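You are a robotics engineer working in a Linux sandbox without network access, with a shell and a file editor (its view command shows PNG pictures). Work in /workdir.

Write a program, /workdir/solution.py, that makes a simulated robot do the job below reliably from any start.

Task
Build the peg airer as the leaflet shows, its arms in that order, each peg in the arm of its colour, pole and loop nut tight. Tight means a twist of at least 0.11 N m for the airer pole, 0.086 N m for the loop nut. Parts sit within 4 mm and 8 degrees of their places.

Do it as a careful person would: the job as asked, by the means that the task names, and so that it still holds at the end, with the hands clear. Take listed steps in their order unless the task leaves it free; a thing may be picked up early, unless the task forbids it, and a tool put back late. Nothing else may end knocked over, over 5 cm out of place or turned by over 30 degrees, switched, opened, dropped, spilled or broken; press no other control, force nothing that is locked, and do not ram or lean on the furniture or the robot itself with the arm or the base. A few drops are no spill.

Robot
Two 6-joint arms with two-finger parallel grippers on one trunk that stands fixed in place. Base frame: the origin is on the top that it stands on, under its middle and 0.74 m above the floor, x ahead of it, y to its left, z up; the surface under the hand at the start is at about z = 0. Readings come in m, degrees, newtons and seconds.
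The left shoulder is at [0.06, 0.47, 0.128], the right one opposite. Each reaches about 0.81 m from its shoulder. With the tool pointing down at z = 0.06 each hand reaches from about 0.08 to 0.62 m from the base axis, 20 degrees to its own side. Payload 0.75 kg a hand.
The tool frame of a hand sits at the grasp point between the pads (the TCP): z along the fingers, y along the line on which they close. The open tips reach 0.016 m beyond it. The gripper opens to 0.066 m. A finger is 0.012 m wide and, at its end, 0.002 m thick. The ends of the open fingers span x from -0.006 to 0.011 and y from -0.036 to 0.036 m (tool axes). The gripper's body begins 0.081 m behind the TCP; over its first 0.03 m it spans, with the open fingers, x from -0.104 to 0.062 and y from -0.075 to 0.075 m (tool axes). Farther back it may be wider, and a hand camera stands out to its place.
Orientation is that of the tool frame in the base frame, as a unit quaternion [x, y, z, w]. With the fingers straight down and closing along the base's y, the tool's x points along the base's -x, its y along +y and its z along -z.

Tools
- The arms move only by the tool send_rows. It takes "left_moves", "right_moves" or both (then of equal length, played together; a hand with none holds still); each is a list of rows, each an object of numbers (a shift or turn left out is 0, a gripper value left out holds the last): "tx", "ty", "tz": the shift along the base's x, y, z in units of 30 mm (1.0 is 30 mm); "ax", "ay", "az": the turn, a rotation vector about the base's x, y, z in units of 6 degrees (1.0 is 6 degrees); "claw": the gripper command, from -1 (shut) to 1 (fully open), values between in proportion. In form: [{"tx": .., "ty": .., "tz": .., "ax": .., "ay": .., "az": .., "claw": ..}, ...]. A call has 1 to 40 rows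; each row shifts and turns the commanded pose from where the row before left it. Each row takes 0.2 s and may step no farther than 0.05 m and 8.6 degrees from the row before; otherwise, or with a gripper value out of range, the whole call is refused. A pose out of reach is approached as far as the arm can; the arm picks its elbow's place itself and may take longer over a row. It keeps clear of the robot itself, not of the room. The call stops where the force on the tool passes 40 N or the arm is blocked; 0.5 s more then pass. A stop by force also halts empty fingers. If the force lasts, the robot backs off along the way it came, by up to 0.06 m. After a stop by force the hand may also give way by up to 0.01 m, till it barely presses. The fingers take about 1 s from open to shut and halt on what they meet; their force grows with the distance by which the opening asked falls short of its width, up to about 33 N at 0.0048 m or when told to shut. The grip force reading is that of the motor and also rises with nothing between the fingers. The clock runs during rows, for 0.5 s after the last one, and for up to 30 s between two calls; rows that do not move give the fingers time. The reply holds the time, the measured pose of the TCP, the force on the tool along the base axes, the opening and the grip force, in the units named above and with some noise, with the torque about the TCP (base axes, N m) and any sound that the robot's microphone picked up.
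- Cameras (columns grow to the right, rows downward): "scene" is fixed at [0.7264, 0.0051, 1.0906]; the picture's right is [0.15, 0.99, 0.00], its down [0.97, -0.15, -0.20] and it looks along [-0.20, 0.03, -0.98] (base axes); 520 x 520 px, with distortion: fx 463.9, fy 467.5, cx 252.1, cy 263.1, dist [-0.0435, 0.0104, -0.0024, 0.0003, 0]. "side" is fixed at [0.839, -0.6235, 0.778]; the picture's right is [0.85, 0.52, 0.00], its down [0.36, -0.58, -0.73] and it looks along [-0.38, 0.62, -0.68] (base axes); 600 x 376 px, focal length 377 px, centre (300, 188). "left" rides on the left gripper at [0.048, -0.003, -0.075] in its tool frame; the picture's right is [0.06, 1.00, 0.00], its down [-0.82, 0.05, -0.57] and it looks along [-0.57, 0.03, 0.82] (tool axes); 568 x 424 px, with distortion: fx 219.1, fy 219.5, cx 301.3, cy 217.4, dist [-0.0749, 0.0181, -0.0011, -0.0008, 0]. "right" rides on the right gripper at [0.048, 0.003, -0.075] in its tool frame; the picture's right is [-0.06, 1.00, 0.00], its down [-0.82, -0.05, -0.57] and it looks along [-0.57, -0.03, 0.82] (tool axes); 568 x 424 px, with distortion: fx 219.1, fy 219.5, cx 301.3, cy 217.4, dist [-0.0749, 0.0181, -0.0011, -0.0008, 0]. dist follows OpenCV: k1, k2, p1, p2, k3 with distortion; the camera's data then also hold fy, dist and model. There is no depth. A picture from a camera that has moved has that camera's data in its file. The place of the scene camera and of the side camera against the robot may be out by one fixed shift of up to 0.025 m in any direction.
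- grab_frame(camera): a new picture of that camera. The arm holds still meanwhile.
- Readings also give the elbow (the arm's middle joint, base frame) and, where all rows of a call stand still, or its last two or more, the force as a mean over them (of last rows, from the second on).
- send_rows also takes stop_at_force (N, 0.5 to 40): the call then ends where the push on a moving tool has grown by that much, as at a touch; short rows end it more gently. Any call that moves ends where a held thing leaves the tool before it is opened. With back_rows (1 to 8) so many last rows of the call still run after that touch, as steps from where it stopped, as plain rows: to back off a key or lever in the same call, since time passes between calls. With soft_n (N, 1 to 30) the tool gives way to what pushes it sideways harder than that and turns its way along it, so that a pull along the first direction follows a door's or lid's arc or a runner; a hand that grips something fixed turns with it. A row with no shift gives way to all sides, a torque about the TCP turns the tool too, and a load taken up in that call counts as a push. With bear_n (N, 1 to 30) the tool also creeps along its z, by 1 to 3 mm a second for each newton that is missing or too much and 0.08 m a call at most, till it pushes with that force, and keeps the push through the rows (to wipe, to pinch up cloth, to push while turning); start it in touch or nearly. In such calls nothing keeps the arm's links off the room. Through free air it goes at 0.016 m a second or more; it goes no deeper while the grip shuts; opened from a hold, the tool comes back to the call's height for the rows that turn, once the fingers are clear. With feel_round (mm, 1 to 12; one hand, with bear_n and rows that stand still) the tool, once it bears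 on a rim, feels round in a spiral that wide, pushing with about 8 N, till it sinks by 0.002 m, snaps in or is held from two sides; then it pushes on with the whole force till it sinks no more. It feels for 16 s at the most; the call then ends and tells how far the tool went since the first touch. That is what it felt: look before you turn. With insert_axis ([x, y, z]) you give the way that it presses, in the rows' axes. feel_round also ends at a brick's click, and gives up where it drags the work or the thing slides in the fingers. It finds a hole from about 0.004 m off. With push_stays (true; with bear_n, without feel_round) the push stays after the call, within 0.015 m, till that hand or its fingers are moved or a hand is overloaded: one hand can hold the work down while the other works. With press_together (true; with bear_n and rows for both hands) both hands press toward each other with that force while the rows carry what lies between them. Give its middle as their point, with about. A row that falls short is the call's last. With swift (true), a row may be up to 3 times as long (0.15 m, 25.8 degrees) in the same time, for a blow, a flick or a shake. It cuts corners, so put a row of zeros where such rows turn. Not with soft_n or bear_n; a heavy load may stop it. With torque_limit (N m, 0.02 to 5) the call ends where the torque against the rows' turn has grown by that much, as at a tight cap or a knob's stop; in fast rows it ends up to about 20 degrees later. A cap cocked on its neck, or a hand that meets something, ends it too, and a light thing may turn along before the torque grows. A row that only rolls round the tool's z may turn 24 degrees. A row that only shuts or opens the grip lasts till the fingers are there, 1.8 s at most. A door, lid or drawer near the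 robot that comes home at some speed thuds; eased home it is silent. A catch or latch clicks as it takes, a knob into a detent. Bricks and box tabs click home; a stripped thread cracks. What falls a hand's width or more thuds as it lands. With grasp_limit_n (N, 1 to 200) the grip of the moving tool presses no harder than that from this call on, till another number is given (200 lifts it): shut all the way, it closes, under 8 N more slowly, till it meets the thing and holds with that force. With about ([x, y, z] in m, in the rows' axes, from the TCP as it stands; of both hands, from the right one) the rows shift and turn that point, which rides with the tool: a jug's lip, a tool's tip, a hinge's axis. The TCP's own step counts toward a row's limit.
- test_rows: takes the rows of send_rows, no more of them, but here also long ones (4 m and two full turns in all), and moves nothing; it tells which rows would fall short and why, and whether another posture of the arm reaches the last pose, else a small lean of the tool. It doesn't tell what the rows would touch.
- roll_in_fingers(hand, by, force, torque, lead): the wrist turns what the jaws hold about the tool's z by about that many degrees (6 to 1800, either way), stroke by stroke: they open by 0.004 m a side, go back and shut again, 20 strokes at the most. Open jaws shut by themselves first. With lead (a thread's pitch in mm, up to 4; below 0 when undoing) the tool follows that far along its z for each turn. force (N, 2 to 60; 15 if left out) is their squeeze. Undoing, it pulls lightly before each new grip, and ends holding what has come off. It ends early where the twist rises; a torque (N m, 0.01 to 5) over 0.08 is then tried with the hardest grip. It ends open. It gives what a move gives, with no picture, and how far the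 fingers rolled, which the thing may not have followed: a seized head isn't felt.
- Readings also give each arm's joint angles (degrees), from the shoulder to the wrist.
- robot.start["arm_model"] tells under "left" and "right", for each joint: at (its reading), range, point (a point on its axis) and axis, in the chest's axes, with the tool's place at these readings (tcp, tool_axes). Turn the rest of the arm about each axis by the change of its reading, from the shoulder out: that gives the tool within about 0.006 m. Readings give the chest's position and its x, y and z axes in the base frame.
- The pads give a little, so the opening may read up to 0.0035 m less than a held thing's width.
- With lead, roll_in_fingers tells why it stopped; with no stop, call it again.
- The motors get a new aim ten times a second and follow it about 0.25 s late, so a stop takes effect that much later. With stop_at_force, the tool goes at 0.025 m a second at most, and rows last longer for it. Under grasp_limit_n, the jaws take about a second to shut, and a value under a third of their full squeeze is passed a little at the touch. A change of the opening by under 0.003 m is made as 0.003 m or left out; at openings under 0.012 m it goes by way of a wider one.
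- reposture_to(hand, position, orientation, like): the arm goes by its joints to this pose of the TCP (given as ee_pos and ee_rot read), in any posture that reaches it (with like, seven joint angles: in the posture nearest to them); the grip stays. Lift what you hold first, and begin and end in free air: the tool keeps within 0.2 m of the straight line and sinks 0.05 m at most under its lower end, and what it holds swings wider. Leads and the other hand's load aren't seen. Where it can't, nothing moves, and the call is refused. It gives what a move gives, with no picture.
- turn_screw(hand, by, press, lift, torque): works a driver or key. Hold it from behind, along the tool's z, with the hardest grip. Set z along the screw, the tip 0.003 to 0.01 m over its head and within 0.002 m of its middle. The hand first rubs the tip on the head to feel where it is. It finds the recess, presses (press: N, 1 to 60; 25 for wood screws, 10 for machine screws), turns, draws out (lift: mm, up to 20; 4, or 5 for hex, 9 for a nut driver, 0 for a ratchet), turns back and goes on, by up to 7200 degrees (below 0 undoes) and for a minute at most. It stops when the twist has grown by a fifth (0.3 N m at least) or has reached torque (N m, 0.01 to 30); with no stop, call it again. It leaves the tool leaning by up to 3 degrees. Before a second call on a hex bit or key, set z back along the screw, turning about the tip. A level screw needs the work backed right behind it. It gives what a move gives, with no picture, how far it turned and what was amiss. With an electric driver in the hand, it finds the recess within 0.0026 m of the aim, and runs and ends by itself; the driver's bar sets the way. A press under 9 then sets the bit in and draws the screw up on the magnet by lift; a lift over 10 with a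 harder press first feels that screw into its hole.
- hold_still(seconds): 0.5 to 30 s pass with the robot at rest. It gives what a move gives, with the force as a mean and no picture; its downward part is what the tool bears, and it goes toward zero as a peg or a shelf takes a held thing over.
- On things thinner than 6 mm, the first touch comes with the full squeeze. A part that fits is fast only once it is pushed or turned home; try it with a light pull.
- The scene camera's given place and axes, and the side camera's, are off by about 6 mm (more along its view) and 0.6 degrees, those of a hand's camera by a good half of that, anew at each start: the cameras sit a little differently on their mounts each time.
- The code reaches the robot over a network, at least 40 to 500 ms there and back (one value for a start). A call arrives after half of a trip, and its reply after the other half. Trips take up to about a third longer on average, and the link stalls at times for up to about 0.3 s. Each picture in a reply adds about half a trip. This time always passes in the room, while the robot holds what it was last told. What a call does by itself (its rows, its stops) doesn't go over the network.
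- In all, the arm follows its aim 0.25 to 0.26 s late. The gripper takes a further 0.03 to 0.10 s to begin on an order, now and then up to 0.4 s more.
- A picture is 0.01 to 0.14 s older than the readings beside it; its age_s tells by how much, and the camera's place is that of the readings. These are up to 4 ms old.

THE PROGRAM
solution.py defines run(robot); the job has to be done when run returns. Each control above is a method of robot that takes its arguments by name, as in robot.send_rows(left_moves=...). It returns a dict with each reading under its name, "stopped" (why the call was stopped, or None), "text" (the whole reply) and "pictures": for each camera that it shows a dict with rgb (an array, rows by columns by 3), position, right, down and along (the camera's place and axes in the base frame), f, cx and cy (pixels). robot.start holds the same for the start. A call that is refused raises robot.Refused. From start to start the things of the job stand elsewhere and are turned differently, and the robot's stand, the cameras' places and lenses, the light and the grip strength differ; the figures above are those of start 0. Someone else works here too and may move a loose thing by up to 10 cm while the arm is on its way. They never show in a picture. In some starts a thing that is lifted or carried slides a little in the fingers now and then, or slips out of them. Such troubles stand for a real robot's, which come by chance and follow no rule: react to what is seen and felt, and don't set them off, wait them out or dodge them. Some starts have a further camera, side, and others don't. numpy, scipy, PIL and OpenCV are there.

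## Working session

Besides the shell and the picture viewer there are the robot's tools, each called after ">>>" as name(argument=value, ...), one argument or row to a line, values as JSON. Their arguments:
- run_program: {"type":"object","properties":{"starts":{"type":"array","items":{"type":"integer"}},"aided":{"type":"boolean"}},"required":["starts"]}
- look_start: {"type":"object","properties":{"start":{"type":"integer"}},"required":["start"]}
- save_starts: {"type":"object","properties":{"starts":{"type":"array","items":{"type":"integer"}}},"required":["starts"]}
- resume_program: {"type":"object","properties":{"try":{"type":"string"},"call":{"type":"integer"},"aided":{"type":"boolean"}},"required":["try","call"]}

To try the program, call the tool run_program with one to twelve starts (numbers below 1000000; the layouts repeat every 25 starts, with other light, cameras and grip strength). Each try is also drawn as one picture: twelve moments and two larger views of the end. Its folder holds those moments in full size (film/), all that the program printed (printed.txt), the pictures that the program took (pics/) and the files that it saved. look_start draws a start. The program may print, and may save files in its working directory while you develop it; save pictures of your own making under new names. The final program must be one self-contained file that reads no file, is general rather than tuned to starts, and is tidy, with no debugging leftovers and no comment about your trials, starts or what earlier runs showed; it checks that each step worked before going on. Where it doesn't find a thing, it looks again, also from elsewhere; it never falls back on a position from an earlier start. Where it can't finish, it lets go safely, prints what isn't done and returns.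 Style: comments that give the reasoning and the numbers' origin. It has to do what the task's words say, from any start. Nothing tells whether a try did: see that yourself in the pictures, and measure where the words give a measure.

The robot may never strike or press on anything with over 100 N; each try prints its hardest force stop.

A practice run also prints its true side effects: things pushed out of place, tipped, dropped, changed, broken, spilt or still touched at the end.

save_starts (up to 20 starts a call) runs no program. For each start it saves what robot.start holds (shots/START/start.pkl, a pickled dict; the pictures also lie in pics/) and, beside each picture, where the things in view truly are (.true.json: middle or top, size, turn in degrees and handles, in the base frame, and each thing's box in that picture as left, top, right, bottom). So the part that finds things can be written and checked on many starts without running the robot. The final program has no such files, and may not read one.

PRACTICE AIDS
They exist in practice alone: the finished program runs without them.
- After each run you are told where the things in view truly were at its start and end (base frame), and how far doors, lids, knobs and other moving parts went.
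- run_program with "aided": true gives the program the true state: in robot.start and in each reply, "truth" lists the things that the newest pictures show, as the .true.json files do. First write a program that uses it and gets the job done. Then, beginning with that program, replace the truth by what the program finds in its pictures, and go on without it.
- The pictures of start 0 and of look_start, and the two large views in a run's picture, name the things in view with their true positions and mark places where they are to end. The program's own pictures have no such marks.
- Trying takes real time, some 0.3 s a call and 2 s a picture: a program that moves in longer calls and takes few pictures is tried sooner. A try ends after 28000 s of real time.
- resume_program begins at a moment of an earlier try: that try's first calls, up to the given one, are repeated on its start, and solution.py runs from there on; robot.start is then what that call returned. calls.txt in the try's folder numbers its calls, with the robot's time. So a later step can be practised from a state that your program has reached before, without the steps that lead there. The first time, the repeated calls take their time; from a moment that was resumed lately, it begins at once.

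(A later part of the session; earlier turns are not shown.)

```bash
cd /workdir && cat src/f_plan.py
```

```text
# ---------------------------------------------------------------- planning

def skin(low, high):
    """Points at most 18 mm apart on the faces of a box that is given in mm."""
    P = np.array(list(itertools.product(*[np.linspace(a, b, (b - a) // 18 + 2) for a, b in zip(low, high)])))
    return P[((P == low) | (P == high)).any(1)] * MM


HOUSING = np.concatenate([skin((-35, 24, -110), (30, 75, -62)), skin((-35, -75, -110), (30, -24, -62)),
                          skin((30, -25, -112), (62, 25, -72)), skin((-112, -28, -140), (30, 28, -81))])
FINGER = np.r_[np.linspace([(8, 0, 16), (8, 2.5, 16), (-1, 0, 16), (-1, 2.5, 16)],
                           [(20, 0, -37), (20, 22, -37), (-28, 0, -54), (-28, 22, -54)], 10).reshape(-1, 3) * MM, KNUCKLE]
PAD = np.array([3, 0, 9]) * MM

Grip = collections.namedtuple('Grip', 'pose width turns leans rise drawback short', defaults=[0, 0])
ALL_ROUND = range(0, 360, 12)
CROSSWISE = [*range(-144, -47, 8), *range(48, 145, 8)]
GRIPS = {
    'foot': [Grip(frame(Z * 30.7 * MM), 8 * MM, (66, 78, 90, 102, 114, 246, 258, 270, 282, 294), range(-32, 33, 8), 0.05)],
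    'pole': [Grip(frame(Z * 79 * MM), 22 * MM, ALL_ROUND, range(-120, 121, 10), 0.095)],
    'hub': [Grip(frame(Z * 33 * MM), 22 * MM, ALL_ROUND, range(-40, 41, 5), 0.05)],
    'arm': [Grip(frame(np.array([13, 0, 25]) * MM), 12 * MM, (0, 180), range(-42, 43, 4), 0.04),
            Grip(frame(np.array([44, 0, 25]) * MM), 12 * MM, (0, 180), range(-42, 43, 4), 0.04, 4),
            *[Grip(frame(np.array([x, 0, 25]) * MM, rx(roll)), width * MM, (0, 180), range(-48, 49, 8), 0.05, np.inf, 2 * MM)
              for x in (28, 48) for roll, width in ((90, 14), (-90, 14), (180, 12))]],
    'disc': [Grip(frame(Z * 10 * MM), 52 * MM, ALL_ROUND, range(-40, 41, 5), 0.05)],
    'nut': [Grip(frame(Z * 11 * MM), 26 * MM, (0, 180), range(-120, 121, 5), 0.07),
            Grip(frame(Z * 11 * MM), 26 * MM, (-30, -15, 15, 30, 150, 165, 195, 210), range(-40, 41, 5), 0.07, 3),
            Grip(frame(Z * 7 * MM), 26 * MM, (90, 270), CROSSWISE, 0.07)],
    'peg': [Grip(frame(Z * 70 * MM), 26 * MM, ALL_ROUND, range(-144, 145, 8), 0.08),
            Grip(frame(Z * 75 * MM), 26 * MM, ALL_ROUND, range(-48, 49, 8), 0.08, 1),
            Grip(frame(Z * 38 * MM), 12.5 * MM, ALL_ROUND, CROSSWISE, 0.05, np.inf),
            Grip(frame(Z * 70 * MM), 26 * MM, ALL_ROUND, CROSSWISE, 0.04, np.inf, 5 * MM)],
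}
STOPS = {'pole': [frame(), frame(Z * 11 * MM, ry(90))], 'hub': [frame()], 'disc': [frame()],
         'nut': [frame(), frame(Z * 14 * MM, rx(100))], 'peg': [frame(Z * 7 * MM, ry(85)), frame()],
         'arm': [frame(Z * MM, ry(7.5))] + [frame(Z * height * MM, ry(pitch) @ rx(side * roll)) for height, pitch, roll in
                                            ((38, 22, 18), (68, 35, 12), (80, 28, 105)) for side in (1, -1)]}
HEAD = 76 * MM * Z
PERIOD = {'foot': 360, 'pole': 12, 'hub': 72, 'arm': 360, 'disc': 12, 'nut': 12, 'peg': 12}
LIKED_LEAN = {'pole': (0, 10), 'hub': (5, 25), 'arm': (-18, 20), 'disc': (5, 25), 'nut': (0, 20), 'peg': (25, 45)}
Way = collections.namedtuple('Way', 'cost turn lean spare slanted grip')


def grasp(grip, turn, lean):
    """The tool's frame in the frame of the part."""
    return grip.pose @ frame(R=pointing(turn, lean)) @ frame(-PAD - grip.short * Z)


def settled(body, T):
    """The pose that a body comes to when it is let go in the pose T: a bar drops onto its nearest face."""
    if body.kind != 'arm':
        return T
    return frame(T[:3, 3] * [1, 1, 0], rz(bearing(T[:3, 0]))) @ max((rest[0] for rest in RESTS['arm'][1:]), key=lambda rest: rest[2, :3] @ T[2, :3])


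def cheapest(ways, then):
    return min([(way.cost + then[way.turn, way.lean], way) for way in ways], default=(np.inf, None))


def approach(arm, T, retreat, lenient=False):
    """Postures along a straight retreat from the tool frame T, or None where the arm cannot follow it."""
    path = []
    for share in (0, 0.2, 0.55, 1):
        q = arm.joints(shifted(T, retreat * share), 0.604 if lenient else 0.598)
        if q is None or q[2] > 141 or not 15 - 5 * lenient < q[4] < 118 + 3 * lenient or max(abs(q[[3, 5]])) > 160 + 8 * lenient or (path and max(abs(q - path[-1])) > 30):
            return None
        path.append(q)
    return path


def spheres(arm, path, width):
    """The centres of spheres that cover the arm in each posture of the path, and their radii."""
    hand = np.concatenate(fingers(FINGER, min(width, OPEN)) + [HOUSING])
    P = []
    for q in path:
        T, (_, (shoulder, _, elbow, wrist, _, _), axes) = arm.tool(q), arm.chain(q)
        crook, wide = shoulder + rz(q[0]) @ ry(q[1]) @ (UPPER_ARM * Z), 18 * MM * axes[2]
        bends = [shoulder, crook + wide, elbow + wide, elbow - wide, crook - wide, shoulder, elbow, wrist, apply(T, -0.14 * Z)]
        links = np.delete(np.linspace(bends[:-1], bends[1:], 8), [2, 5], 1).reshape(-1, 3)
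        P.append(np.r_[apply(T, hand), links])
    return np.array(P), np.repeat([0, 5 * MM, 40 * MM], [2 * len(FINGER), len(HOUSING), len(links)])


class Limb:
    """An arm as an obstacle for the other one, with 20 mm to spare."""

    def __init__(self, arm, path):
        P, radius = spheres(arm, path, OPEN)
        self.T, self.points, self.radius = frame(), P.reshape(-1, 3), np.tile(radius, len(P)) + 0.02
        self.tree = KDTree(self.points)

    def distance(self, P):
        distance, nearest = self.tree.query(P)
        return distance - self.radius[nearest]


class Scene:
    def __init__(self):
        self.things, self.shunned = [], []

    def gaps(self, P, radius, skip=None):
        """The least gap of each set of spheres to the table and to each thing, up to 40 mm."""
        gaps = [(P[..., 2] - radius).min(-1)]
        for thing in self.things:
            if thing is not skip:
                corners = apply(thing.T, thing.points)
                near = np.all((P > corners.min(0) - 0.04 - radius[:, None]) & (P < corners.max(0) + 0.04 + radius[:, None]), -1)
                distance = np.ones(near.shape)
                distance[near] = thing.distance(P[near])
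                gaps.append((distance - radius).min(-1))
        return np.minimum(np.stack(gaps, -1), 0.04)

    def arm_gaps(self, arm, path, width):
        return self.gaps(*spheres(arm, path, width), arm.load)

    def body_gaps(self, body, poses):
        return self.gaps(np.array([apply(T, body.points) for T in poses]), np.zeros(len(body.points)), body)

    def route(self, arm, goal):
        """A path by the joints to the goal, which lifts the shoulder on the way as far as it takes to pass clear."""
        t = np.linspace(0, 1, 41)[:, None]
        best = 0, None
        for lift, fold in itertools.product((0, 4, 8, 13, 20, 30, 40), (0, 0.8)):
            path = arm.q + (goal - arm.q) * (t - 0.9 * np.sin(2 * np.pi * t) / (2 * np.pi))
            path += np.sin(np.pi * t) * [0, -lift, np.clip(135 - path[20, 2], 0, fold * lift), 0, 0, 0]
            gaps = self.arm_gaps(arm, path, arm.width)
            if arm.load:
                gaps = np.minimum(gaps, self.body_gaps(arm.load, [arm.tool(q) @ arm.held for q in path]))
            needed = np.clip(np.minimum(gaps[0] + 0.08 * t, gaps[-1] + 0.08 * (1 - t)), MM, 0.025)
            room = np.min(1 + (gaps - needed)[2:-2] / np.maximum(needed[2:-2], 5 * MM))
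            best = max(best, (room, path), key=lambda b: b[0])
            if room > 0.85:
                break
        if best[1] is None:
            note('  route', arm.q, goal, gaps.min(0) / MM, gaps.argmin(0))
            raise Trouble(f'the {arm.name} arm has no clear way')
        return best[1]

    def costs(self, arm, tools, retreats, width, lenient=False):
        """How awkward each tool frame is to come to and leave; infinite where it cannot be done."""
        tips = np.concatenate(fingers(FINGER[:4], width))
        paths = [approach(arm, T, retreat, lenient) if T[2, 2] < 0.1 and apply(T, tips)[:, 2].min() > -MM else None
                 for T, retreat in zip(tools, retreats)]
        reached = [k for k, path in enumerate(paths) if path]
        costs = np.full(len(paths), np.inf)
        if reached:
            q = np.array([paths[k] for k in reached])
            gaps = self.arm_gaps(arm, q.reshape(-1, 6), width).reshape(len(q), 4, -1).min(1)
            strain = ((q[..., 3] / 200) ** 2 + (q[..., 5] / 250) ** 4 + ((np.maximum([52, 40] - q[..., [2, 4]], 0) / [15, 30]) ** 2).sum(-1)).max(1)
            costs[reached] = np.where(gaps.min(1) > (-4 * MM if lenient else MM), strain + 3 * np.exp(-gaps / (6 * MM)).sum(1), np.inf)
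            for k, T in itertools.product(reached, self.shunned):
                distance, angle = apart(tools[k], T)
                costs[k] += 3 * (distance < 0.1) * max(1 - angle / 25, 0)
        return costs

    @contextlib.contextmanager
    def imagining(self, absent=(), present=()):
        """The scene without some of its things and with some others."""
        real = self.things
        self.things = [thing for thing in real if thing not in absent] + list(present)
        try:
            yield
        finally:
            self.things = real

    def grasps(self, arm, grip, pose, spare, slanted=False, lenient=False):
        """The cost of each grasp, by turn and lean, on a body in that pose."""
        tools = [pose @ grasp(grip, turn, lean) for turn in grip.turns for lean in grip.leans]
        retreats = [grip.rise * (-T[:3, 2] if slanted else Z) for T in tools]
        costs = self.costs(arm, tools, retreats, grip.width + 2 * spare, lenient)
        shut, reached = np.concatenate(fingers(FINGER[:12], grip.width + 4 * MM)), np.flatnonzero(costs < np.inf)
        if len(reached):
            gaps = self.gaps(np.array([apply(tools[k], shut) for k in reached]), np.zeros(len(shut)))
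            costs[reached[gaps.min(1) < -MM]] = np.inf
        return costs.reshape(-1, len(grip.leans))

    def lifts(self, body, retreat):
        gaps = self.body_gaps(body, [shifted(body.T, retreat * share) for share in np.linspace(0, 1, 26)])
        return np.all((gaps[0] < -2 * MM) & (body.T[2, 2] > 0.98 and norm(retreat[:2]) == 0) | (gaps[5:] > -MM))

    def picks(self, arm, body, grip, lenient=False):
        """Each way to take the body up from where it is."""
        ways = []
        for spare, slanted in [(8 * MM, False), (4 * MM, False), (5 * MM, True)]:
            if not ways if slanted else self.lifts(body, grip.rise * Z):
                costs = self.grasps(arm, grip, body.T, spare, slanted, lenient) + (spare < 8 * MM)
                for i, j in np.argwhere(costs < np.inf):
                    T = body.T @ grasp(grip, grip.turns[i], grip.leans[j])
                    if not slanted or self.lifts(body, -grip.rise * T[:3, 2]):
                        ways.append(Way(costs[i, j], i, j, spare, slanted, grip))
        return ways

    def puts(self, arm, body, grip, pose, rise):
        """The cost of letting go in that pose, by the grasp's turn and lean; the body may be turned as it looks alike."""
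        period = PERIOD[body.kind]
        turns = grip.turns if period == 360 else ALL_ROUND
        with self.imagining([body]):
            costs = self.grasps(arm, grip._replace(turns=turns, rise=rise), shifted(pose, 6 * MM * Z), 4 * MM)
        return np.array([costs[abs(wrap(np.array(turns) - turn, period)) <= 6].min(0) for turn in grip.turns])

    def holes(self):
        return [self.rack.T @ frame(np.array([-103, 43 * k, 9.5]) * MM) for k in range(-2, 3)]

    def free_holes(self, peg):
        return [T for T in self.holes() if np.sum(self.body_gaps(peg, [T]) < 4 * MM) == 1]

    def free_places(self, body, arms, rest):
        """Poses in which the body can rest on the table or a tray, the roomiest places first."""
        corners = apply(rest, body.points)
        rest = shifted(rest, -(corners.min(0) + corners.max(0)) / 2 * [1, 1, 0])
        patch = np.concatenate([circle(24) * r for r in np.linspace(0, min(np.ptp(corners, axis=0)[:2].max() / 2 + 0.012, 0.05), 6)])
        P = np.array(list(itertools.product(np.arange(0.28, 0.7, 0.02), np.arange(-0.6, 0.6, 0.02), (0, 4 * MM))))
        distance = lambda P: np.min([thing.distance(P) for thing in self.things if thing is not body], 0)
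        on_table = self.table.find_simplex((P[:, None] + patch)[..., :2]).min(1) >= 0
        borne = (P[:, 2] == 0) | (distance(P[:, None] + patch - MM * Z).max(1) < 0)
        P = P[on_table & borne & (norm(P - self.canopy.T[:3, 3]) > 0.22) & (distance(P[:, None] + np.r_[patch + MM * Z, patch + 0.015 * Z]).min(1) > 0)]
        headroom = distance(P[:, None] + np.outer(np.arange(0.09, 0.3, 0.04), Z)).min(1)
        P, worth = P[headroom > 0.03], headroom[headroom > 0.03]
        for arm in arms:
            worth -= 2 * (norm((P - arm.shoulder)[:, :2]) - 0.45) ** 2
        for _ in range(8):
            if len(P):
                best = P[worth.argmax()]
                poses = [frame(best, rz(turn)) @ rest for turn in range(0, 360, 30)]
                shadows = [apply(T, body.points) * [1, 1, 0] + (best[2] + 2 * MM) * Z for T in poses]
                yield [T for T, S in zip(poses, shadows) if distance(S).min() > MM and self.table.find_simplex(S[:, :2]).min() >= 0]
                P, worth = P[norm(P - best) > 0.06], worth[norm(P - best) > 0.06]

    def mounts(self, arm, body, goal, rise):
        """For each grip that will do for setting the body in, the cost by the grasp's turn and lean."""
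        liked, within = LIKED_LEAN[body.kind]
        return [(grip, self.puts(arm, body, grip, goal, rise) + ((np.array(grip.leans) - liked) / within) ** 2 + grip.drawback)
                for grip in GRIPS[body.kind] if grip.drawback < np.inf]

    def plan(self, arms, body, goal, rise, lenient=False):
        """How to take the body so that the first arm can set it in at goal: (arm, way, where to put it down first)."""
        mounts = self.mounts(arms[0], body, goal, rise)
        cost, way = min((cheapest(self.picks(arms[0], body, grip, lenient), then) for grip, then in mounts), key=lambda c: c[0])
        if cost < np.inf:
            note('  direct', body, cost, way.grip.leans[way.lean], way[3:5], way.grip.drawback, lenient)
            return arms[0], way, None
        return self.detour(arms, body, mounts, rise, lenient)

    def detour(self, arms, body, mounts, rise, lenient=False):
        berths = [Body('berth', None, thing.T) for thing in self.things
                  if thing.kind == 'peg' and thing.T[2, 3] < 3 * MM < thing.T[2, 2] - 0.9 and thing is not body and not lenient]
        rests = STOPS[body.kind][:1 if body.kind == 'peg' else 5]
        if body.kind == 'arm' and body.T[2, 2] < -0.7:
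            rests, mounts = STOPS['arm'][5:], [(grip, 0) for grip in GRIPS['arm'][2:4]]
        for arm, grip in itertools.product(arms, GRIPS[body.kind]):
            ways = self.picks(arm, body, grip, lenient)
            if not ways:
                continue
            best, enough = (np.inf, None, None), 10
            with self.imagining([body], [self.canopy, *berths]):
                holes = self.free_holes(body) if grip is GRIPS['peg'][0] else []
                for stops in itertools.chain([holes], *[self.free_places(body, {arm, arms[0]}, rest) for rest in rests]):
                    for stop in stops:
                        then = self.mounts(arm, body, stop, rise)[0][1] if stops is holes else self.puts(arm, body, grip, stop, 0.04)
                        cost, way = cheapest(ways, then)
                        if cost < best[0]:
                            lying = Body(body.kind, body.colour, settled(body, stop))
                            with self.imagining(present=[lying]):
                                cost += min(np.min(self.grasps(arms[0], last, lying.T, 8 * MM) + then) for last, then in mounts)
                            best = min(best, (cost, way, stop), key=lambda b: b[0])
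                    if best[0] < enough:
                        break
                    enough += 0.5
            if best[0] < np.inf:
                note('  via', body, best[2][:3, 3] / MM, best[2][2, 2], best[0], grip.leans[best[1].lean], grip.width, grip.short, lenient)
                return arm, *best[1:]

    def presses(self, arms, pegs, homes):
        """The cost, and each arm's tool frame and retreat, for holding two pegs by their heads at the same time."""
        total, chosen, limbs = 0, [], []
        ways = np.array(list(itertools.product(range(0, 360, 15), range(5, 66, 10))))
        for arm, peg, home in zip(arms, pegs, homes):
            tools = [frame(apply(home, HEAD), pointing(*way)) @ frame(-PAD) for way in ways]
            retreats = [0.055 * unit(Z - 2 * T[:3, 2]) for T in tools]
            with self.imagining([peg], limbs):
                costs = self.costs(arm, tools, retreats, 38 * MM) + ((ways[:, 1] - 25) / 25) ** 2
            if costs.min() == np.inf:
                return np.inf, None
            total += costs.min()
            chosen.append((tools[costs.argmin()], retreats[costs.argmin()]))
            limbs.append(Limb(arm, approach(arm, *chosen[-1])))
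        return total, chosen

    def work_spot(self, arms, leaflet, trays):
        P = np.array(list(itertools.product(np.arange(0.3, 0.55, 3 * MM), np.arange(-0.1, 0.25, 3 * MM), [0])))
        rim = P[:, None] + circle(48) * 0.068 + 3 * MM * Z
        tips = P[:, None] + circle(48) * 0.155 + 0.083 * Z
        P = P[np.min([apply(inv(leaflet.T), tips)[..., 2]] + [tray.distance(rim) for tray in trays], (0, 2)) > 4 * MM]
        left, right = [norm((P - arm.shoulder)[:, :2]) for arm in arms]
        return P[np.argmin(right + 5 * np.maximum(left - 0.53, 0))]
```

```bash
cd /workdir && sed -n 278,412p src/g_job.py
```

```text
        if not self.refit([body], [view], spread, pads, slides + swings[3:5], 0.3):
            self.refit([body], [view], spread, pads, swings)
        arm.held = inv(tool) @ body.T
        distance, angle = apart(arm.gripped @ arm.grip.pose, arm.held @ arm.grip.pose)
        if distance > 4 * MM or angle > 7:
            arm.gripped = arm.held
        if angle > 18:
            raise Trouble(f'the {body} has swung in the fingers')
        return view

    def carry(self, arm, goal, rise):
        """Brings the load to that height over the goal, in the handiest of the turns that look alike, and returns it."""
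        body = arm.load
        goals = [goal @ frame(R=rz(turn)) for turn in range(0, 360, PERIOD[body.kind])]
        tools = [shifted(T, 6 * MM * Z) @ inv(arm.held) for T in goals]
        costs = self.scene.costs(arm, tools, [rise * Z] * len(goals), arm.grip.width + 8 * MM, lenient=True)
        if costs.min() == np.inf:
            raise Trouble(f'the {body} cannot be placed as it is held')
        self.move(arm, arm.joints(shifted(tools[costs.argmin()], rise * Z)))
        return goals[costs.argmin()]

    def put_down(self, arm, pose):
        body, rack = arm.load, self.scene.rack
        if body.kind == 'peg' and pose[2, 2] > 0.9 and pose[2, 3] > 8 * MM:
            offset = self.insert(arm, rack, inv(rack.T) @ pose)
            self.let_go(arm)
            body.T = rack.T @ offset
        else:
            pose = self.carry(arm, pose, 0.03)
            self.see_load(arm)
            arm.retreat = 0.04 * Z
            arm.line(shifted(pose, 3 * MM * Z) @ inv(arm.held))
            place = apply(pose @ inv(arm.held), PAD)
            arm.seat(PAD, place, 1, place[2], 4 * MM, -1)
            self.let_go(arm)

    def unload(self, arm):
        """Sets the load down on the first free place that suits the way it is held."""
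        scene, body = self.scene, arm.load
        holes = scene.free_holes(body) if body.kind == 'peg' and arm.chances > -2 else []
        for pose in itertools.chain(holes, *[poses for rest in STOPS[body.kind] for poses in scene.free_places(body, [arm], rest)]):
            if scene.costs(arm, [shifted(pose, 6 * MM * Z) @ inv(arm.held)], [0.08 * Z], arm.width + 0.01)[0] < np.inf:
                return self.put_down(arm, pose)
        raise Trouble(f'there is no safe place for the {body}')

    def shift_peg(self, peg):
        """Moves a peg out of the way, to where it can be taken for even the farthest ring."""
        spot, rise = self.scene.canopy.T[:3, 3], SEATS['peg'].clear + HOVER
        ring = frame(spot, rz(bearing(spot - self.left.shoulder))) @ self.places[self.pegs[0]]
        for _ in range(3):
            if peg.strayed:
                self.search(peg)
            mounts = self.scene.mounts(self.left, peg, ring, rise)
            plan = self.scene.detour(self.arms, peg, mounts, rise) or self.scene.detour(self.arms, peg, mounts, rise, True)
            if plan and self.take(plan[0], peg, plan[1]):
                self.withdraw(plan[0])
                return self.put_down(plan[0], plan[2])
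        raise Trouble(f'the {peg} cannot be moved out of the way')

    def fetch(self, arm, body, goal):
        """Gets the body into that arm's fingers in a way that suits the goal."""
        arms, rise = sorted(self.arms, key=lambda other: other is not arm), SEATS[body.kind].clear + HOVER
        for _ in range(8):
            if body.strayed:
                self.search(body)
            plan = self.scene.plan(arms, body, goal, rise)
            if not plan:
                near = [peg for peg in self.pegs if peg is not body and peg not in self.built
                        and body.distance(apply(peg.T, peg.points)).min() < 0.03]
                if near:
                    self.shift_peg(near[0])
                    continue
                plan = self.scene.plan(arms, body, goal, rise, lenient=True)
            if not plan:
                break
            taker, way, stop = plan
            if self.take(taker, body, way):
                taker.chances = 2 * (stop is None)
                self.withdraw(taker)
                if stop is None:
                    return
                self.put_down(taker, stop)
        body.strayed = True
        raise Trouble(f'the {body} cannot be picked up')

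    def insert(self, arm, base, offset):
        """Sets the load in at its place, given in the frame of the base, and returns that place as it was turned."""
        body = arm.load
        clear, rim, floor = SEATS[body.kind] if base in self.built else SEATS['peg']._replace(floor=5 * MM)
        arm.chances -= 1
        goal = upright(base.T @ offset)
        offset = offset @ inv(goal) @ self.carry(arm, goal, clear + HOVER)
        arm.retreat = HOVER * Z
        views, guess = [], base.T
        for heights in ([clear], [rim]) if clear == rim else ([clear, rim + 4 * MM], [rim]):
            views.append(self.see_load(arm))
            base.T = guess
            seen = (self.see_bar(base, views) if base.kind == 'arm' else
                    self.refit([base], views, (1.5, 1.5, 0.2, 0.1, 0.1, 3), frame(goal[:3, 3])))
            if not seen and base in self.built and self.in_sight([base], views) and not self.see_airer(views):
                self.foot.strayed = True
                raise Trouble('the airer is not where it was')
            goal = upright(base.T @ offset)
            for height in heights:
                over = shifted(goal, (height + 5 * MM) * Z)
                distance, angle = apart(arm.tool() @ arm.held, over)
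                if distance > 4 * MM or angle > 1.5:
                    arm.line(over @ inv(arm.held))
                arm.retreat = (clear + HOVER - height) * Z
        lead = Z * (clear - rim)
        arm.settle(apply(arm.held, lead), apply(over, lead), height=2.5 * MM)
        arm.retreat = (clear + HOVER) * Z
        place = apply(goal, lead)
        met = arm.seat(apply(arm.held, lead), place, place[2] + rim, place[2] + floor,
                       (4.5 if body.kind == 'arm' else 7) * MM, (4 if base.kind == 'arm' else 6) * MM)
        view = self.see_load(arm)
        if base.kind == 'arm':
            self.see_bar(base, [view])
        off = apply(body.T, lead) - apply(base.T @ offset, lead)
        note('  height', off / MM, met)
        if not met or norm(off[:2]) > 9 * MM or off[2] > floor + (7 * MM if base.kind == 'arm' else max(3 * MM, 0.3 * (rim - floor))):
            arm.retreat = (clear + HOVER - off[2]) * Z
            raise Trouble(f'the {body} did not go in')
        arm.retreat = max(clear + HOVER, arm.grip.rise) * Z
        return offset

    def persist(self, step, *arguments):
        """Runs a step; after a mishap it backs the hands off and runs it again."""
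        self.scene.shunned = []
        for tries_left in range(5, -1, -1):
            try:
                for arm in self.arms:
                    self.back_off(arm)
                for arm in self.arms:
                    if arm.load and arm.chances <= 0:
```

```bash
cd /workdir && cat src/a_core.py
```

```text
import collections
import contextlib
import functools
import itertools

import cv2
import numpy as np
from scipy.spatial import Delaunay, KDTree
from scipy.spatial.transform import Rotation

MM = 1e-3
DEG = np.pi / 180
X, Y, Z = np.eye(3)


# ---------------------------------------------------------------- frames

def rx(d):
    c, s = np.cos(d * DEG), np.sin(d * DEG)
    return np.array([[1, 0, 0], [0, c, -s], [0, s, c]])


def ry(d):
    c, s = np.cos(d * DEG), np.sin(d * DEG)
    return np.array([[c, 0, s], [0, 1, 0], [-s, 0, c]])


def rz(d):
    c, s = np.cos(d * DEG), np.sin(d * DEG)
    return np.array([[c, -s, 0], [s, c, 0], [0, 0, 1]])


def norm(v):
    return np.sqrt(np.sum(np.square(v), -1))


def unit(v):
    return v / np.maximum(norm(v), 1e-12)[..., None]


def wrap(d, period=360):
    return (d + period / 2) % period - period / 2


def bearing(v):
    return np.arctan2(v[1], v[0]) / DEG


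def frame(p=(0, 0, 0), R=np.eye(3)):
    T = np.eye(4)
    T[:3, :3], T[:3, 3] = R, p
    return T


def inv(T):
    return frame(-T[:3, :3].T @ T[:3, 3], T[:3, :3].T)


def apply(T, P):
    return np.asarray(P) @ T[:3, :3].T + T[:3, 3]


def twist(x):
    """The frame of a shift x[:3] and a rotation vector x[3:]."""
    return frame(x[:3], cv2.Rodrigues(np.array(x[3:], float))[0])


def untwist(T):
    return np.r_[T[:3, 3], Rotation.from_matrix(T[:3, :3]).as_rotvec()]


def shifted(T, d):
    return frame(d) @ T


def between(A, B, t):
    turn = Rotation.from_matrix(B[:3, :3] @ A[:3, :3].T).as_rotvec()
    return frame(A[:3, 3] + (B[:3, 3] - A[:3, 3]) * t, cv2.Rodrigues(turn * t)[0] @ A[:3, :3])


def apart(A, B):
    """Distance (m) and angle (degrees) between two frames."""
    d = untwist(inv(A) @ B)
    return norm(d[:3]), norm(d[3:]) / DEG


def pointing(heading, lean=0, roll=0):
    """Tool axes with the fingers down, their tips swung out by lean toward heading, the camera underneath."""
    return rz(heading) @ ry(180 - lean) @ rz(roll)


# ---------------------------------------------------------------- the arms

UPPER_ARM, FOREARM, HAND = np.array([0.05955, 0, 0.3]), 0.3, 0.1997
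LOWEST = np.array([-175, -104, 2, -175, -105, -175.])
HIGHEST = np.array([175, 70, 178, 175, 126, 175.])
PLAY = np.array([0.15, 1.3, 0.3, 0.12, 0.35, 0.33])
STIFFNESS = np.array([3.5, 3.8, 4.5, 1.6, 2.8, 1.6])
PACE = np.array([4.5, 4.5, 6, 11, 11, 11])
JOINT = np.eye(6)
OPEN = 0.066


class Trouble(Exception):
    """A step cannot be done, or did not work."""


def burden(q):
    """The factor on each joint's play and sag: the shoulder's grow with the moment of the arm's weight."""
    moment = 1.8 * np.sin((q[1] + 11) * DEG) + np.sin((q[1] + q[2]) * DEG)
    return np.array([1, (abs(moment) + 0.5) / 2.8, 1, 1, 1, 1])


class Arm:
    def __init__(self, robot, name, first):
        self.robot, self.name = robot, name
        self.sign = -1 if name == 'left' else 1
        self.shoulder = np.array([0.06, -0.47 * self.sign, 0.128])
        self.cal, self.mount = np.zeros(17), None
        self.other = self.load = self.grip = self.gripped = self.held = self.retreat = None
        self.chances = 0
        self.sag = np.array([0, 1.5, 0, 0, 0.3, 0.])
        self.way = np.zeros(6)
        self.read(first)
        self.aim = self.q

    def chain(self, q):
        R0 = rz(q[0])
        R1 = R0 @ ry(q[1])
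        R2 = R1 @ ry(q[2])
        R3 = R2 @ rz(q[3])
        R = R3 @ ry(q[4]) @ rz(q[5])
        elbow = self.shoulder + R1 @ UPPER_ARM
        wrist = elbow + R2[:, 2] * FOREARM
        pivots = np.array([self.shoulder, self.shoulder, elbow, wrist, wrist, wrist])
        axes = np.array([Z, R1[:, 1], R2[:, 1], R3[:, 2], R3[:, 1], R[:, 2]])
        return frame(wrist + R[:, 2] * HAND, R), pivots, axes

    def nominal(self, q):
        return self.chain(q)[0]

    def stand(self, cal):
        return frame(self.shoulder) @ twist(np.r_[cal[:5], 0]) @ frame(-self.shoulder)

    def tool(self, q=None, cal=None):
        q, cal = self.q if q is None else q, self.cal if cal is None else cal
        return self.stand(cal) @ self.nominal(q + cal[5:11] / DEG)

    def camera(self, q, cal=None):
        cal = self.cal if cal is None else cal
        return self.tool(q, cal) @ self.mount @ twist(cal[11:])

    def joints(self, T, reach=0.604):
        T = inv(self.stand(self.cal)) @ T
        w = T[:3, 3] - T[:3, 2] * HAND - self.shoulder
        if not 0.22 < norm(w) < reach:
            return None
        upper, crook = norm(UPPER_ARM), np.arctan2(UPPER_ARM[0], UPPER_ARM[2])
        bend = np.arccos((w @ w - upper ** 2 - FOREARM ** 2) / (2 * upper * FOREARM))
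        lift = np.arctan2(norm(w[:2]), w[2]) - np.arctan2(FOREARM * np.sin(bend), upper + FOREARM * np.cos(bend))
        M = (rz(bearing(w)) @ ry((lift + bend) / DEG)).T @ T[:3, :3]
        q = np.array([bearing(w), (lift - crook) / DEG, (bend + crook) / DEG, bearing(M[:2, 2]),
                      np.arccos(min(M[2, 2], 1)) / DEG, bearing(M[2, :2] * [-1, 1])])
        both = np.array([q, q - self.cal[5:11] / DEG])
        return both[1] if np.all((both > LOWEST + 3) & (both < HIGHEST - 3)) else None

    def raised(self, T, height):
        """The tool frame T raised by that height, and leant as far as it takes to stay well within reach."""
        across = np.cross(unit((T[:3, 3] - self.shoulder) * [1, 1, 0]), Z)
        for lean in range(0, 60, 2):
            above = frame(T[:3, 3] + height * Z, cv2.Rodrigues(across * lean * DEG)[0] @ T[:3, :3])
            if norm(apply(above, -HAND * Z) - self.shoulder) < 0.59:
                break
        return above

    def read(self, reply):
        self.reply = reply
        s = self.sign
        q = np.array(reply[self.name + '_joint angles'])[[0, 1, 3, 4, 5, 6]] * [s, 1, 1, s, 1, s]
        T, pivots, axes = self.chain(q)
        turn = Rotation.from_quat(reply[self.name + '_ee_rot']) * Rotation.from_matrix(T[:3, :3].T)
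        miss = np.r_[(reply[self.name + '_ee_pos'] - T[:3, 3]) / 1e-4, turn.as_rotvec() / 1e-3, np.zeros(6)]
        J = np.r_[np.cross(axes, T[:3, 3] - pivots).T * DEG / 1e-4, axes.T * DEG / 1e-3, np.eye(6) / 0.03]
        self.q = q + np.linalg.lstsq(J, miss, rcond=None)[0]
        self.width = reply[self.name + '_gripper_width']

    def send(self, rows):
        for i in range(0, len(rows), 40):
            try:
                self.read(self.robot.send_rows(**{self.name + '_moves': rows[i:i + 40]}))
                stopped = self.reply['stopped'] or any(words in self.reply['text'] for words in ('now the measured', 'out of reach'))
            except self.robot.Refused:
                stopped = True
            if stopped:
                note('STOP', self.reply['stopped'], self.reply['text'].split('clock')[0])
                for arm in self, self.other:
                    arm.read(self.reply)
                    arm.anchor()
            if self.load and self.width < self.grip.width / 2:
                lost, self.load = self.load, None
                lost.T, lost.strayed = frame(self.tool()[:3, 3] * [1, 1, 0]), True
                raise Trouble(f'the {lost} left the fingers')
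            if stopped:
                raise Trouble(f'the {self.name} arm was stopped')

    def steer(self, aims, rest=0, most=8.4):
        rows = []
        for aim in aims:
            A, B = self.nominal(self.aim), self.nominal(aim)
            shift, turn = B[:3, 3] - A[:3, 3], Rotation.from_matrix(B[:3, :3] @ A[:3, :3].T).as_rotvec(degrees=True)
            n = int(max(norm(shift) / 0.048, norm(turn) / most)) + 1
            rows += [dict(zip(('tx', 'ty', 'tz', 'ax', 'ay', 'az'), (np.r_[shift / 0.03, turn / 6] / n).tolist()))] * n
            self.aim = aim
        self.send(rows + [{'tx': 0.0}] * rest)

    def roll(self, degrees, lowering=0):
        shares = [0] * bool(np.any(lowering)) + [0.5] * bool(abs(degrees) > 90) + [1]
        self.steer([self.aim + lowering + JOINT[5] * degrees * share for share in shares], most=23.9)

    def aims(self, path):
        if any(q is None for q in path):
            raise Trouble(f'the {self.name} arm does not reach')
        aims, before = [], self.q
        for q in path:
            self.way = np.clip(self.way + (q - before) / 0.1, -1, 1)
            aims.append(q + (self.way * PLAY - self.sag) * burden(q))
            before = q
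        return aims

    def follow(self, path):
        self.steer(self.aims(path), 2)
        self.sag += 0.7 * np.clip(self.q - path[-1], -1.5, 1.5) * burden(self.q)

    def anchor(self):
        self.aim = self.q - self.sag * burden(self.q)
        T = self.nominal(self.aim)
        try:
            self.read(self.robot.reposture_to(hand=self.name, position=T[:3, 3].tolist(),
                                              orientation=Rotation.from_matrix(T[:3, :3]).as_quat().tolist(),
                                              like=list(self.reply[self.name + '_joint angles'])))
        except self.robot.Refused:
            self.aim = self.q
        self.way = np.zeros(6)

    def travel(self, path):
        rows = np.r_[0, np.cumsum(np.max(abs(np.diff(path, axis=0)) / PACE, 1))]
        n = int(1.5 * rows[-1]) + 2
        t = np.arange(1, n + 1) / n
        eased = rows[-1] * (t - 0.7 * np.sin(2 * np.pi * t) / (2 * np.pi))
        self.follow(np.transpose([np.interp(eased, rows, angles) for angles in np.transpose(path)]))
        if max(abs(self.q - path[-1])) > 12:
            self.anchor()
            raise Trouble(f'the {self.name} arm did not get there')

    def line(self, T, step=0.012):
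        here = self.tool()
        distance, angle = apart(here, T)
        n = int(max(distance / step, angle / 5)) + 1
        path = [self.joints(between(here, T, k / n)) for k in range(1, n + 1)]
        if any(q is None for q in path) or abs(np.diff([self.q] + path, axis=0)).max() > 25:
            note('  line', self.q, *path)
            raise Trouble(f'the {self.name} arm cannot follow a line')
        self.follow(path)

    def joint_step(self, shift, turn=(0, 0, 0)):
        T, pivots, axes = self.chain(self.q)
        return np.linalg.solve(np.r_[np.cross(axes, T[:3, 3] - pivots).T, axes.T] * DEG, np.r_[shift, turn])

    def lowering(self, depth, way=None):
        step = depth / norm(self.tool()[:2, 3] - self.shoulder[:2]) / DEG
        way = np.sign(step) if way is None else way
        slack = (way - self.way[1]) * PLAY * burden(self.q) * 0.85
        self.way[1] = way
        return JOINT[1] * (slack + step)

    def sink(self, depth):
        self.steer([self.aim + self.lowering(depth)], 1)

    def settle(self, point, place, across=1.1 * MM, height=2 * MM):
        idle = np.zeros(3)
        for k in range(12):
            here = apply(self.tool(), point)
            miss, patience = place - here, max(1, k / 3)
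            if abs(miss[2]) > height * np.sqrt(patience):
                step = 0.7 * miss * Z
                self.sink(-step[2])
            elif norm(miss[:2]) > across * patience:
                step = 0.7 * miss * [1, 1, 0]
                self.steer([self.aim + self.joint_step(step)], 1)
            else:
                break
            idle += step - (apply(self.tool(), point) - here)
            if norm(idle) > 0.025:
                raise Trouble(f'the {self.name} hand is held up')
        note('  settle', k, (apply(self.tool(), point) - place) / MM)

    def seat(self, point, place, rim, floor, press=7 * MM, widest=7 * MM):
        here = apply(self.tool(), point)
        place, bottom = np.array(place[:2]), place[2] - 10 * MM
        wanted = here[2]
        radius, phase, offset = 0, 0, np.zeros(3)
        per_metre = JOINT[1] / norm(here[:2] - self.shoulder[:2]) / DEG
        slack = self.lowering(0.1 * MM)
        trace = []
        for _ in range(90):
            inside = here[2] < rim - 4 * MM
            stalled = here[2] - wanted > press
            if here[2] < bottom or stalled and (here[2] < floor + 2.5 * MM or radius > widest):
                break
            if inside:
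                place += 0.3 * (here[:2] - place)
            aim = self.aim + slack + self.joint_step(np.r_[place - here[:2], 0] * (0.25 if stalled else 0.5))
            slack = 0
            if stalled:
                radius = max(radius + 0.25 * MM, 1.5 * MM)
                aims = []
                for _ in range(2):
                    phase += 55
                    aim = aim + self.joint_step(rz(phase) @ X * radius - offset)
                    offset = rz(phase) @ X * radius
                    aims.append(aim)
            else:
                aim, radius, offset = aim - self.joint_step(offset), 0, np.zeros(3)
                room = min(wanted, here[2]) - (floor if inside else rim)
                if room > 14 * MM and here[2] - wanted < 3 * MM:
                    wanted -= 6 * MM
                    aims = [aim + self.joint_step(-6 * MM * Z * k / 2) for k in (1, 2)]
                else:
                    wanted -= 2.5 * MM
                    aims = [aim + per_metre * 2.5 * MM]
            self.steer(aims)
            here = apply(self.tool(), point)
            wanted = min(wanted, here[2])
            trace.append(np.round(np.r_[here[:2] - place, here[2] - rim, radius] / MM, 1).tolist())
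        note('  seat', len(trace), [t[2] for t in trace[::2]], trace[-1], 'floor', (floor - rim) / MM)
        self.steer([self.aim - per_metre * (here[2] - wanted) - self.joint_step(offset)])
        return stalled

    def pressing(self, point):
        """A function that bears down with a given force on what the point touches, and returns the point's height."""
        aim, start = self.aim + self.lowering(0.1 * MM), apply(self.tool(), point)
        per_metre = JOINT[1] / norm(start[:2] - self.shoulder[:2]) / DEG

        def bear(force):
            _, pivots, axes = self.chain(self.q)
            here = apply(self.tool(), point)
            aim[:] += self.joint_step(0.5 * (start - here) * [1, 1, 0])
            loaded = aim + per_metre * (start - here)[2] - np.cross(axes, here - pivots)[:, 2] * force / STIFFNESS
            self.steer([loaded + self.joint_step(offset) for offset in circle(6) * 1.5 * MM] + [loaded])
            note('    bear', self.name, force, (apply(self.tool(), point) - start) / MM, self.reply[self.name + '_ft_force'])
            return apply(self.tool(), point)[2]
        return bear

    def jaws(self, width):
        self.send([{'claw': float(np.clip(2 * width / OPEN - 1, -1, 1))}])
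        return self.width
```

```bash
cd /workdir && grep -n -i "nut\|TROUBLE\|INJECT\|STOP" runs/040_start160/log.txt | cut -c1-220 | head -80
```

```text
23:192 c96 p29 INJECT slip 8
24:195 c97 p29 STOP injected 
25:197 c99 p29 TROUBLE the white pole left the fingers
31:216 c108 p33 refit white nut 0.89  166 [-0.48 -0.17 -0.05 0.01 -0.04 -0.05] | err [0.2, -0.4, -0.3] tilt 0/0
207:772 c485 p79 mount white nut
208:772 c485 p79 direct white nut 5.46 -5 (0.008, False) 0 False
209:780 c487 p80 refit white nut 0.91  49 [-0.2 -0.01 0.04 0. 0. -0.1 ] | err [-0.0, -0.4, -0.2] tilt 0/0
211:792 c497 p80 grip white nut 24.3
212:795 c499 p80 INJECT slip 9
214:799 c500 p80 STOP injected 
215:801 c502 p80 TROUBLE the white nut left the fingers
216:801 c502 p80 mount white nut
217:801 c502 p80 SEARCH white nut | err [0.4, -0.3, 1.1] tilt 107/106
226:836 c513 p84 via white nut [600. 378.4 18. ] -0.17 15.91 120 0.03 0 False
227:873 c515 p85 refit white nut 0.85  79 [ 0.02 -0.19 0.01 -0.59 -0. -0.38] | err [0.3, -0.6, 1.2] tilt 107/106
229:880 c521 p85 grip white nut 24.3
230:890 c525 p86 refit white nut 0.71 [14, 11, 1, -11, 6, 4] 23 [-0.63 -0.05 -0.13 0.23 0.28 0.04] | err [0.1, -0.3, -0.1] tilt 101/100
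232:899 c533 p86 direct white nut 11.7 -48 (0.008, False) 0 False
233:912 c537 p87 refit white nut 0.73  55 [-0.9 1.5 -0.1 -1.9 -0.7 -1.6] | err [-0.3, -0.8, 1.5] tilt 102/106
235:917 c540 p87 grip white nut 23.6
236:929 c545 p88 refit white nut 0.55 [7, 0, -14, -1, 15, -4] 58 [-0.1 0.1 -0.3 0. -5.2 0.1] | err [-0.4, -1.6, -2.1] tilt 5/5
238:931 c547 p89 refit white nut 0.61 [8, -14, -1, 1, 21, -3] 42 [-0.1 0.1 -0.7 0. -5.5 0. ] | err [-0.2, -1.3, -1.1] tilt 0/0
242:939 c557 p90 refit white nut 0.34 [7, -12, -10, -6, 6, -3] 45 [2.9 0.2 2.6 0. 1.7 0.1] | err [-0.7, -3.2, -1.3] tilt 7/0
252:945 c562 p91 refit white nut 0.05 [-7, -15, -15, -15, -15, -14] 39 [ 0.17 0. -0.16 -0.02 0.17 -0.05] | err [77.5, 55.5, 180.0] tilt 0/105
253:945 c562 p91 SEARCH white nut
254:965 c570 p95 refit white nut 0.1  190 [ 0.71 0.21 0.47 -0.15 0.19 -0.16] | err [81.5, 59.5, 182.0] tilt 0/106 | err [0.2, -0.6, 2.2] tilt 106/106
260:965 c570 p95 TROUBLE the white nut is not in its place
261:965 c570 p95 mount white nut
262:965 c570 p95 TROUBLE the white nut cannot be picked up
263:965 c570 p95 mount white nut
264:965 c570 p95 SEARCH white nut | err [0.0, -0.2, 2.5] tilt 106/106
270:989 c578 p99 TROUBLE the white nut cannot be picked up
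271:989 c578 p99 mount white nut
272:989 c578 p99 SEARCH white nut | err [-0.0, -0.9, 1.5] tilt 106/106
278:1012 c586 p103 TROUBLE the white nut cannot be picked up
279:1012 c586 p103 mount white nut
280:1012 c586 p103 SEARCH white nut | err [-0.1, -1.1, 1.3] tilt 106/106
286:1036 c594 p107 TROUBLE the white nut cannot be picked up
```

```bash
cd /workdir && cat dev/mk.sh; ls dev; cat dev/hooks.py 2>/dev/null | head -150
```

```text
#!/bin/sh
cd /workdir; cat src/*.py dev/hooks.py > solution.py; [ -n "$1" ] && echo "LIMIT=$1" >> solution.py; [ -n "$2" ] && echo "MODES=$2" >> solution.py; python3 -c "import solution"
aid.py
ba.py
ba2.py
base0.py
dry.py
drydrop.py
ed.py
em.py
em2.py
ev_close.py
ev_find.py
ev_fit.py
ev_spot.py
ev_survey.py
exp_peg.py
hooks.py
mk.sh
mont.py
off.py
pics.py
plot.py
poses.pkl
replay.py
setup.py
survey_opt.py
tr.py
vis0.py
wall.py
x.sh
yaws.py

import pickle, traceback, time
np.set_printoptions(precision=4, suppress=True, linewidth=400)
DBG=[]; LOG=[]; REC=[]; ST={'clock':0,'truth':{},'G':np.eye(4),'pic':0}
def note(*a):
    s=' '.join(' '.join(str(np.round(x,1 if isinstance(x,np.ndarray) and abs(x).max()>1 else 2) if isinstance(x,(np.ndarray,float)) else x).split()) for x in a)
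    LOG.append(f"{ST['clock']:.0f} c{len(REC)} p{ST['pic']} {s}")
MID={'arm':(.068,0,.016),'peg':(0,0,.038),'foot':(0,0,.016),'hub':(0,0,.0185),'disc':(0,0,.006),'nut':(0,0,.025),'pole':(0,0,.076),'parts tray':(0,0,.037),'arm tray':(0,0,.012)}
def true_of(b): return next((t for n,t in ST['truth'].items() if n.endswith(b.kind) and (b.colour not in COLOURS or b.colour in n)),None)
def spy(tag,b):
    if tag=='survey':
        B=[t for t in b.scene.things if t.kind in MID and 'tray' not in t.kind and true_of(t)]
        if B:
            P=np.array([apply(t.T,MID[t.kind]) for t in B])[:,:2]; Q=np.array([true_of(t)['centre'] for t in B])[:,:2]
            ok=norm(P-Q-np.median(P-Q,0))<.02; note('survey wrong',[(str(t),(t.T[:3,3]/MM).round().tolist(),round(t.T[2,2],2),true_of(t)['centre']) for t,o in zip(B,ok) if not o]); P,Q=P[ok],Q[ok]
            p,q=P.mean(0),Q.mean(0); R=rz(np.angle(np.sum(((Q-q)@[1,1j])*np.conj((P-p)@[1,1j])))/DEG); ST['G']=frame(np.r_[q,0]-R@np.r_[p,0],R)
        return
    t=true_of(b)
    if t and t['pic']==ST['pic']: LOG[-1]+=f" | err {((apply(ST['G']@b.T,MID[b.kind])-t['centre'])/MM).round(1).tolist()} tilt {np.arccos(min(b.T[2,2],1))/DEG:.0f}/{t['tilt']}"
def peek(J,pair):
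    if 'truth' in J.robot.start:
        out=[]
        for n,p in zip(('right','left'),pair):
            J.robot.grab_frame(camera=n); SNAP.append(dict(SNAP[-1],by=('peek','')))
            out+=[(t['centre'][2],t['tilt']) if t and t['pic']==ST['pic'] else None for t in (true_of(p),true_of(J.bars[J.pegs.index(p)]))]
        note('    true',*out,true_of(J.foot)['tilt'])
IMG=[]; SNAP=[]
def jpg(rgb): return cv2.imencode('.jpg',np.ascontiguousarray(rgb[:,:,::-1]),[cv2.IMWRITE_JPEG_QUALITY,96,cv2.IMWRITE_JPEG_SAMPLING_FACTOR,cv2.IMWRITE_JPEG_SAMPLING_FACTOR_444])[1]
plain_look=Job.look
def look(J,arm):
    import sys
    v=plain_look(J,arm); f=sys._getframe(1)
    SNAP.append(dict(by=(f.f_code.co_name,f.f_back.f_code.co_name),things=[(t.kind,t.colour,t.T) for t in J.scene.things],built=[str(b) for b in J.built],loose=[str(b) for b in J.loose],load=arm.load and str(arm.load),gripped=arm.gripped,places={str(b):T for b,T in J.places.items()},cal=[a.cal for a in J.arms],G=ST['G']))
    return v
Job.look=look
class Recorder:
    def __init__(s,robot): s.r=robot; s.start=robot.start; s.Refused=robot.Refused; s.first=s.strip(robot.start)
    def strip(s,r): return {**r,'pictures':{c:{k:v for k,v in p.items() if k!='rgb'} for c,p in r.get('pictures',{}).items()}}
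    def __getattr__(s,n):
        def f(**k):
            t0=time.time(); slip=n=='send_rows' and ST.get('slip') and len(list(k.values())[0])>6
            if slip:
                (key,rows),=k.items(); m=int(RNG.integers(1,min(len(rows),13))); ST['slip']=False; note('INJECT slip',m)
                k={key:rows[:m-1]+[dict(rows[m-1],claw=ST['open']),rows[m],{'tx':0.},{'tx':0.},{'claw':-1.}]}
            r=getattr(s.r,n)(**k)
            if slip: r['stopped']='injected'
            r=r; r['wall']=(t0,time.time(),time.process_time()); REC.append((n,k,s.strip(r))); ST['clock']=r.get('clock',ST['clock'])
            if n=='grab_frame':
                ST['pic']+=1; IMG.append(jpg(r['pictures'][k['camera']]['rgb']))
                for t in r.get('truth',()): ST['truth'][t['name']]=dict(t,pic=ST['pic'])
            for key in r:
                if 'sound' in key or 'heard' in key: note('SOUND',r[key])
            if ST['clock']>LIMIT: raise RuntimeError('time limit')
            return r
        return f
LIMIT=2400; DROPS={}; MODES={}; RNG=np.random.default_rng()
plain_carry=Job.carry
def carry(J,arm,goal,rise):
    todo=DROPS.get(arm.load.kind)
    if todo and todo.pop(0):
        if max(abs(J.arms[arm is J.left].q-PARK)[:3])>25: J.move(J.arms[arm is J.left],PARK,False)
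        ST['slip']=True; ST['open']=float(min(1,2*(arm.width+.008)/OPEN-1))
    return plain_carry(J,arm,goal,rise)
Job.carry=carry
def scatter(J):
    DROPS.update(pole=[1],hub=[1],disc=[1],nut=[1],arm=[1]*5,peg=[1]*5); J.stand_airer(frame(J.scene.canopy.T[:3,3],rz(265))); foot=J.foot.T
    for b in [J.pole,J.hub,J.nut,J.disc,*J.pegs[:2],*J.bars[:4]]:
        arm=J.right if b.kind=='arm' else J.left; goal=foot@J.places[J.bars[0] if b.kind=='arm' else b]; rise=SEATS[b.kind].clear+HOVER
        try:
            plan=cheapest(J.scene.picks(arm,b,GRIPS[b.kind][0]),J.scene.mounts(arm,b,goal,rise)[0][1])
            if plan[0]<np.inf and J.take(arm,b,plan[1]): J.withdraw(arm); J.carry(arm,goal,rise); arm.load=None; arm.jaws(OPEN)
        except Trouble as t: note('TROUBLE',t); J.back_off(arm)
    note('SCATTERED')
    for arm in J.arms[::-1]:
        for q in SURVEY*[-arm.sign,1,1,-arm.sign,1,-arm.sign]:
            try: J.move(arm,q); J.look(arm)
            except Trouble: pass
    raise RuntimeError('scattered')
plain_run=run
def run(robot):
    rec=Recorder(robot); feet=[tuple(t['centre'][:2]) for t in robot.start.get('truth',()) if t['name']=='airer foot']
    mode=MODES.get(feet[0] if feet else None,MODES.get('else'))
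    if mode=='scatter': Job.clear_spot=scatter
    elif mode: DROPS.update(mode)
    try: plain_run(rec)
    except Exception: note(traceback.format_exc()); print(traceback.format_exc()[-300:])
    open('log.txt','w').write('\n'.join(LOG)+'\n'); pickle.dump((rec.first,REC),open('rec.pkl','wb'))
    IMG[:0]=[jpg(robot.start['pictures'][n]['rgb']) for n in ('left','right')]; pickle.dump(SNAP,open('snap.pkl','wb'))
    for i in range(0,len(IMG),120): pickle.dump(IMG[i:i+120],open(f'img{i//120}.pkl','wb'))
    print([l.split(' ',3)[3] for l in LOG if 'TROUBLE' in l][:4])
```

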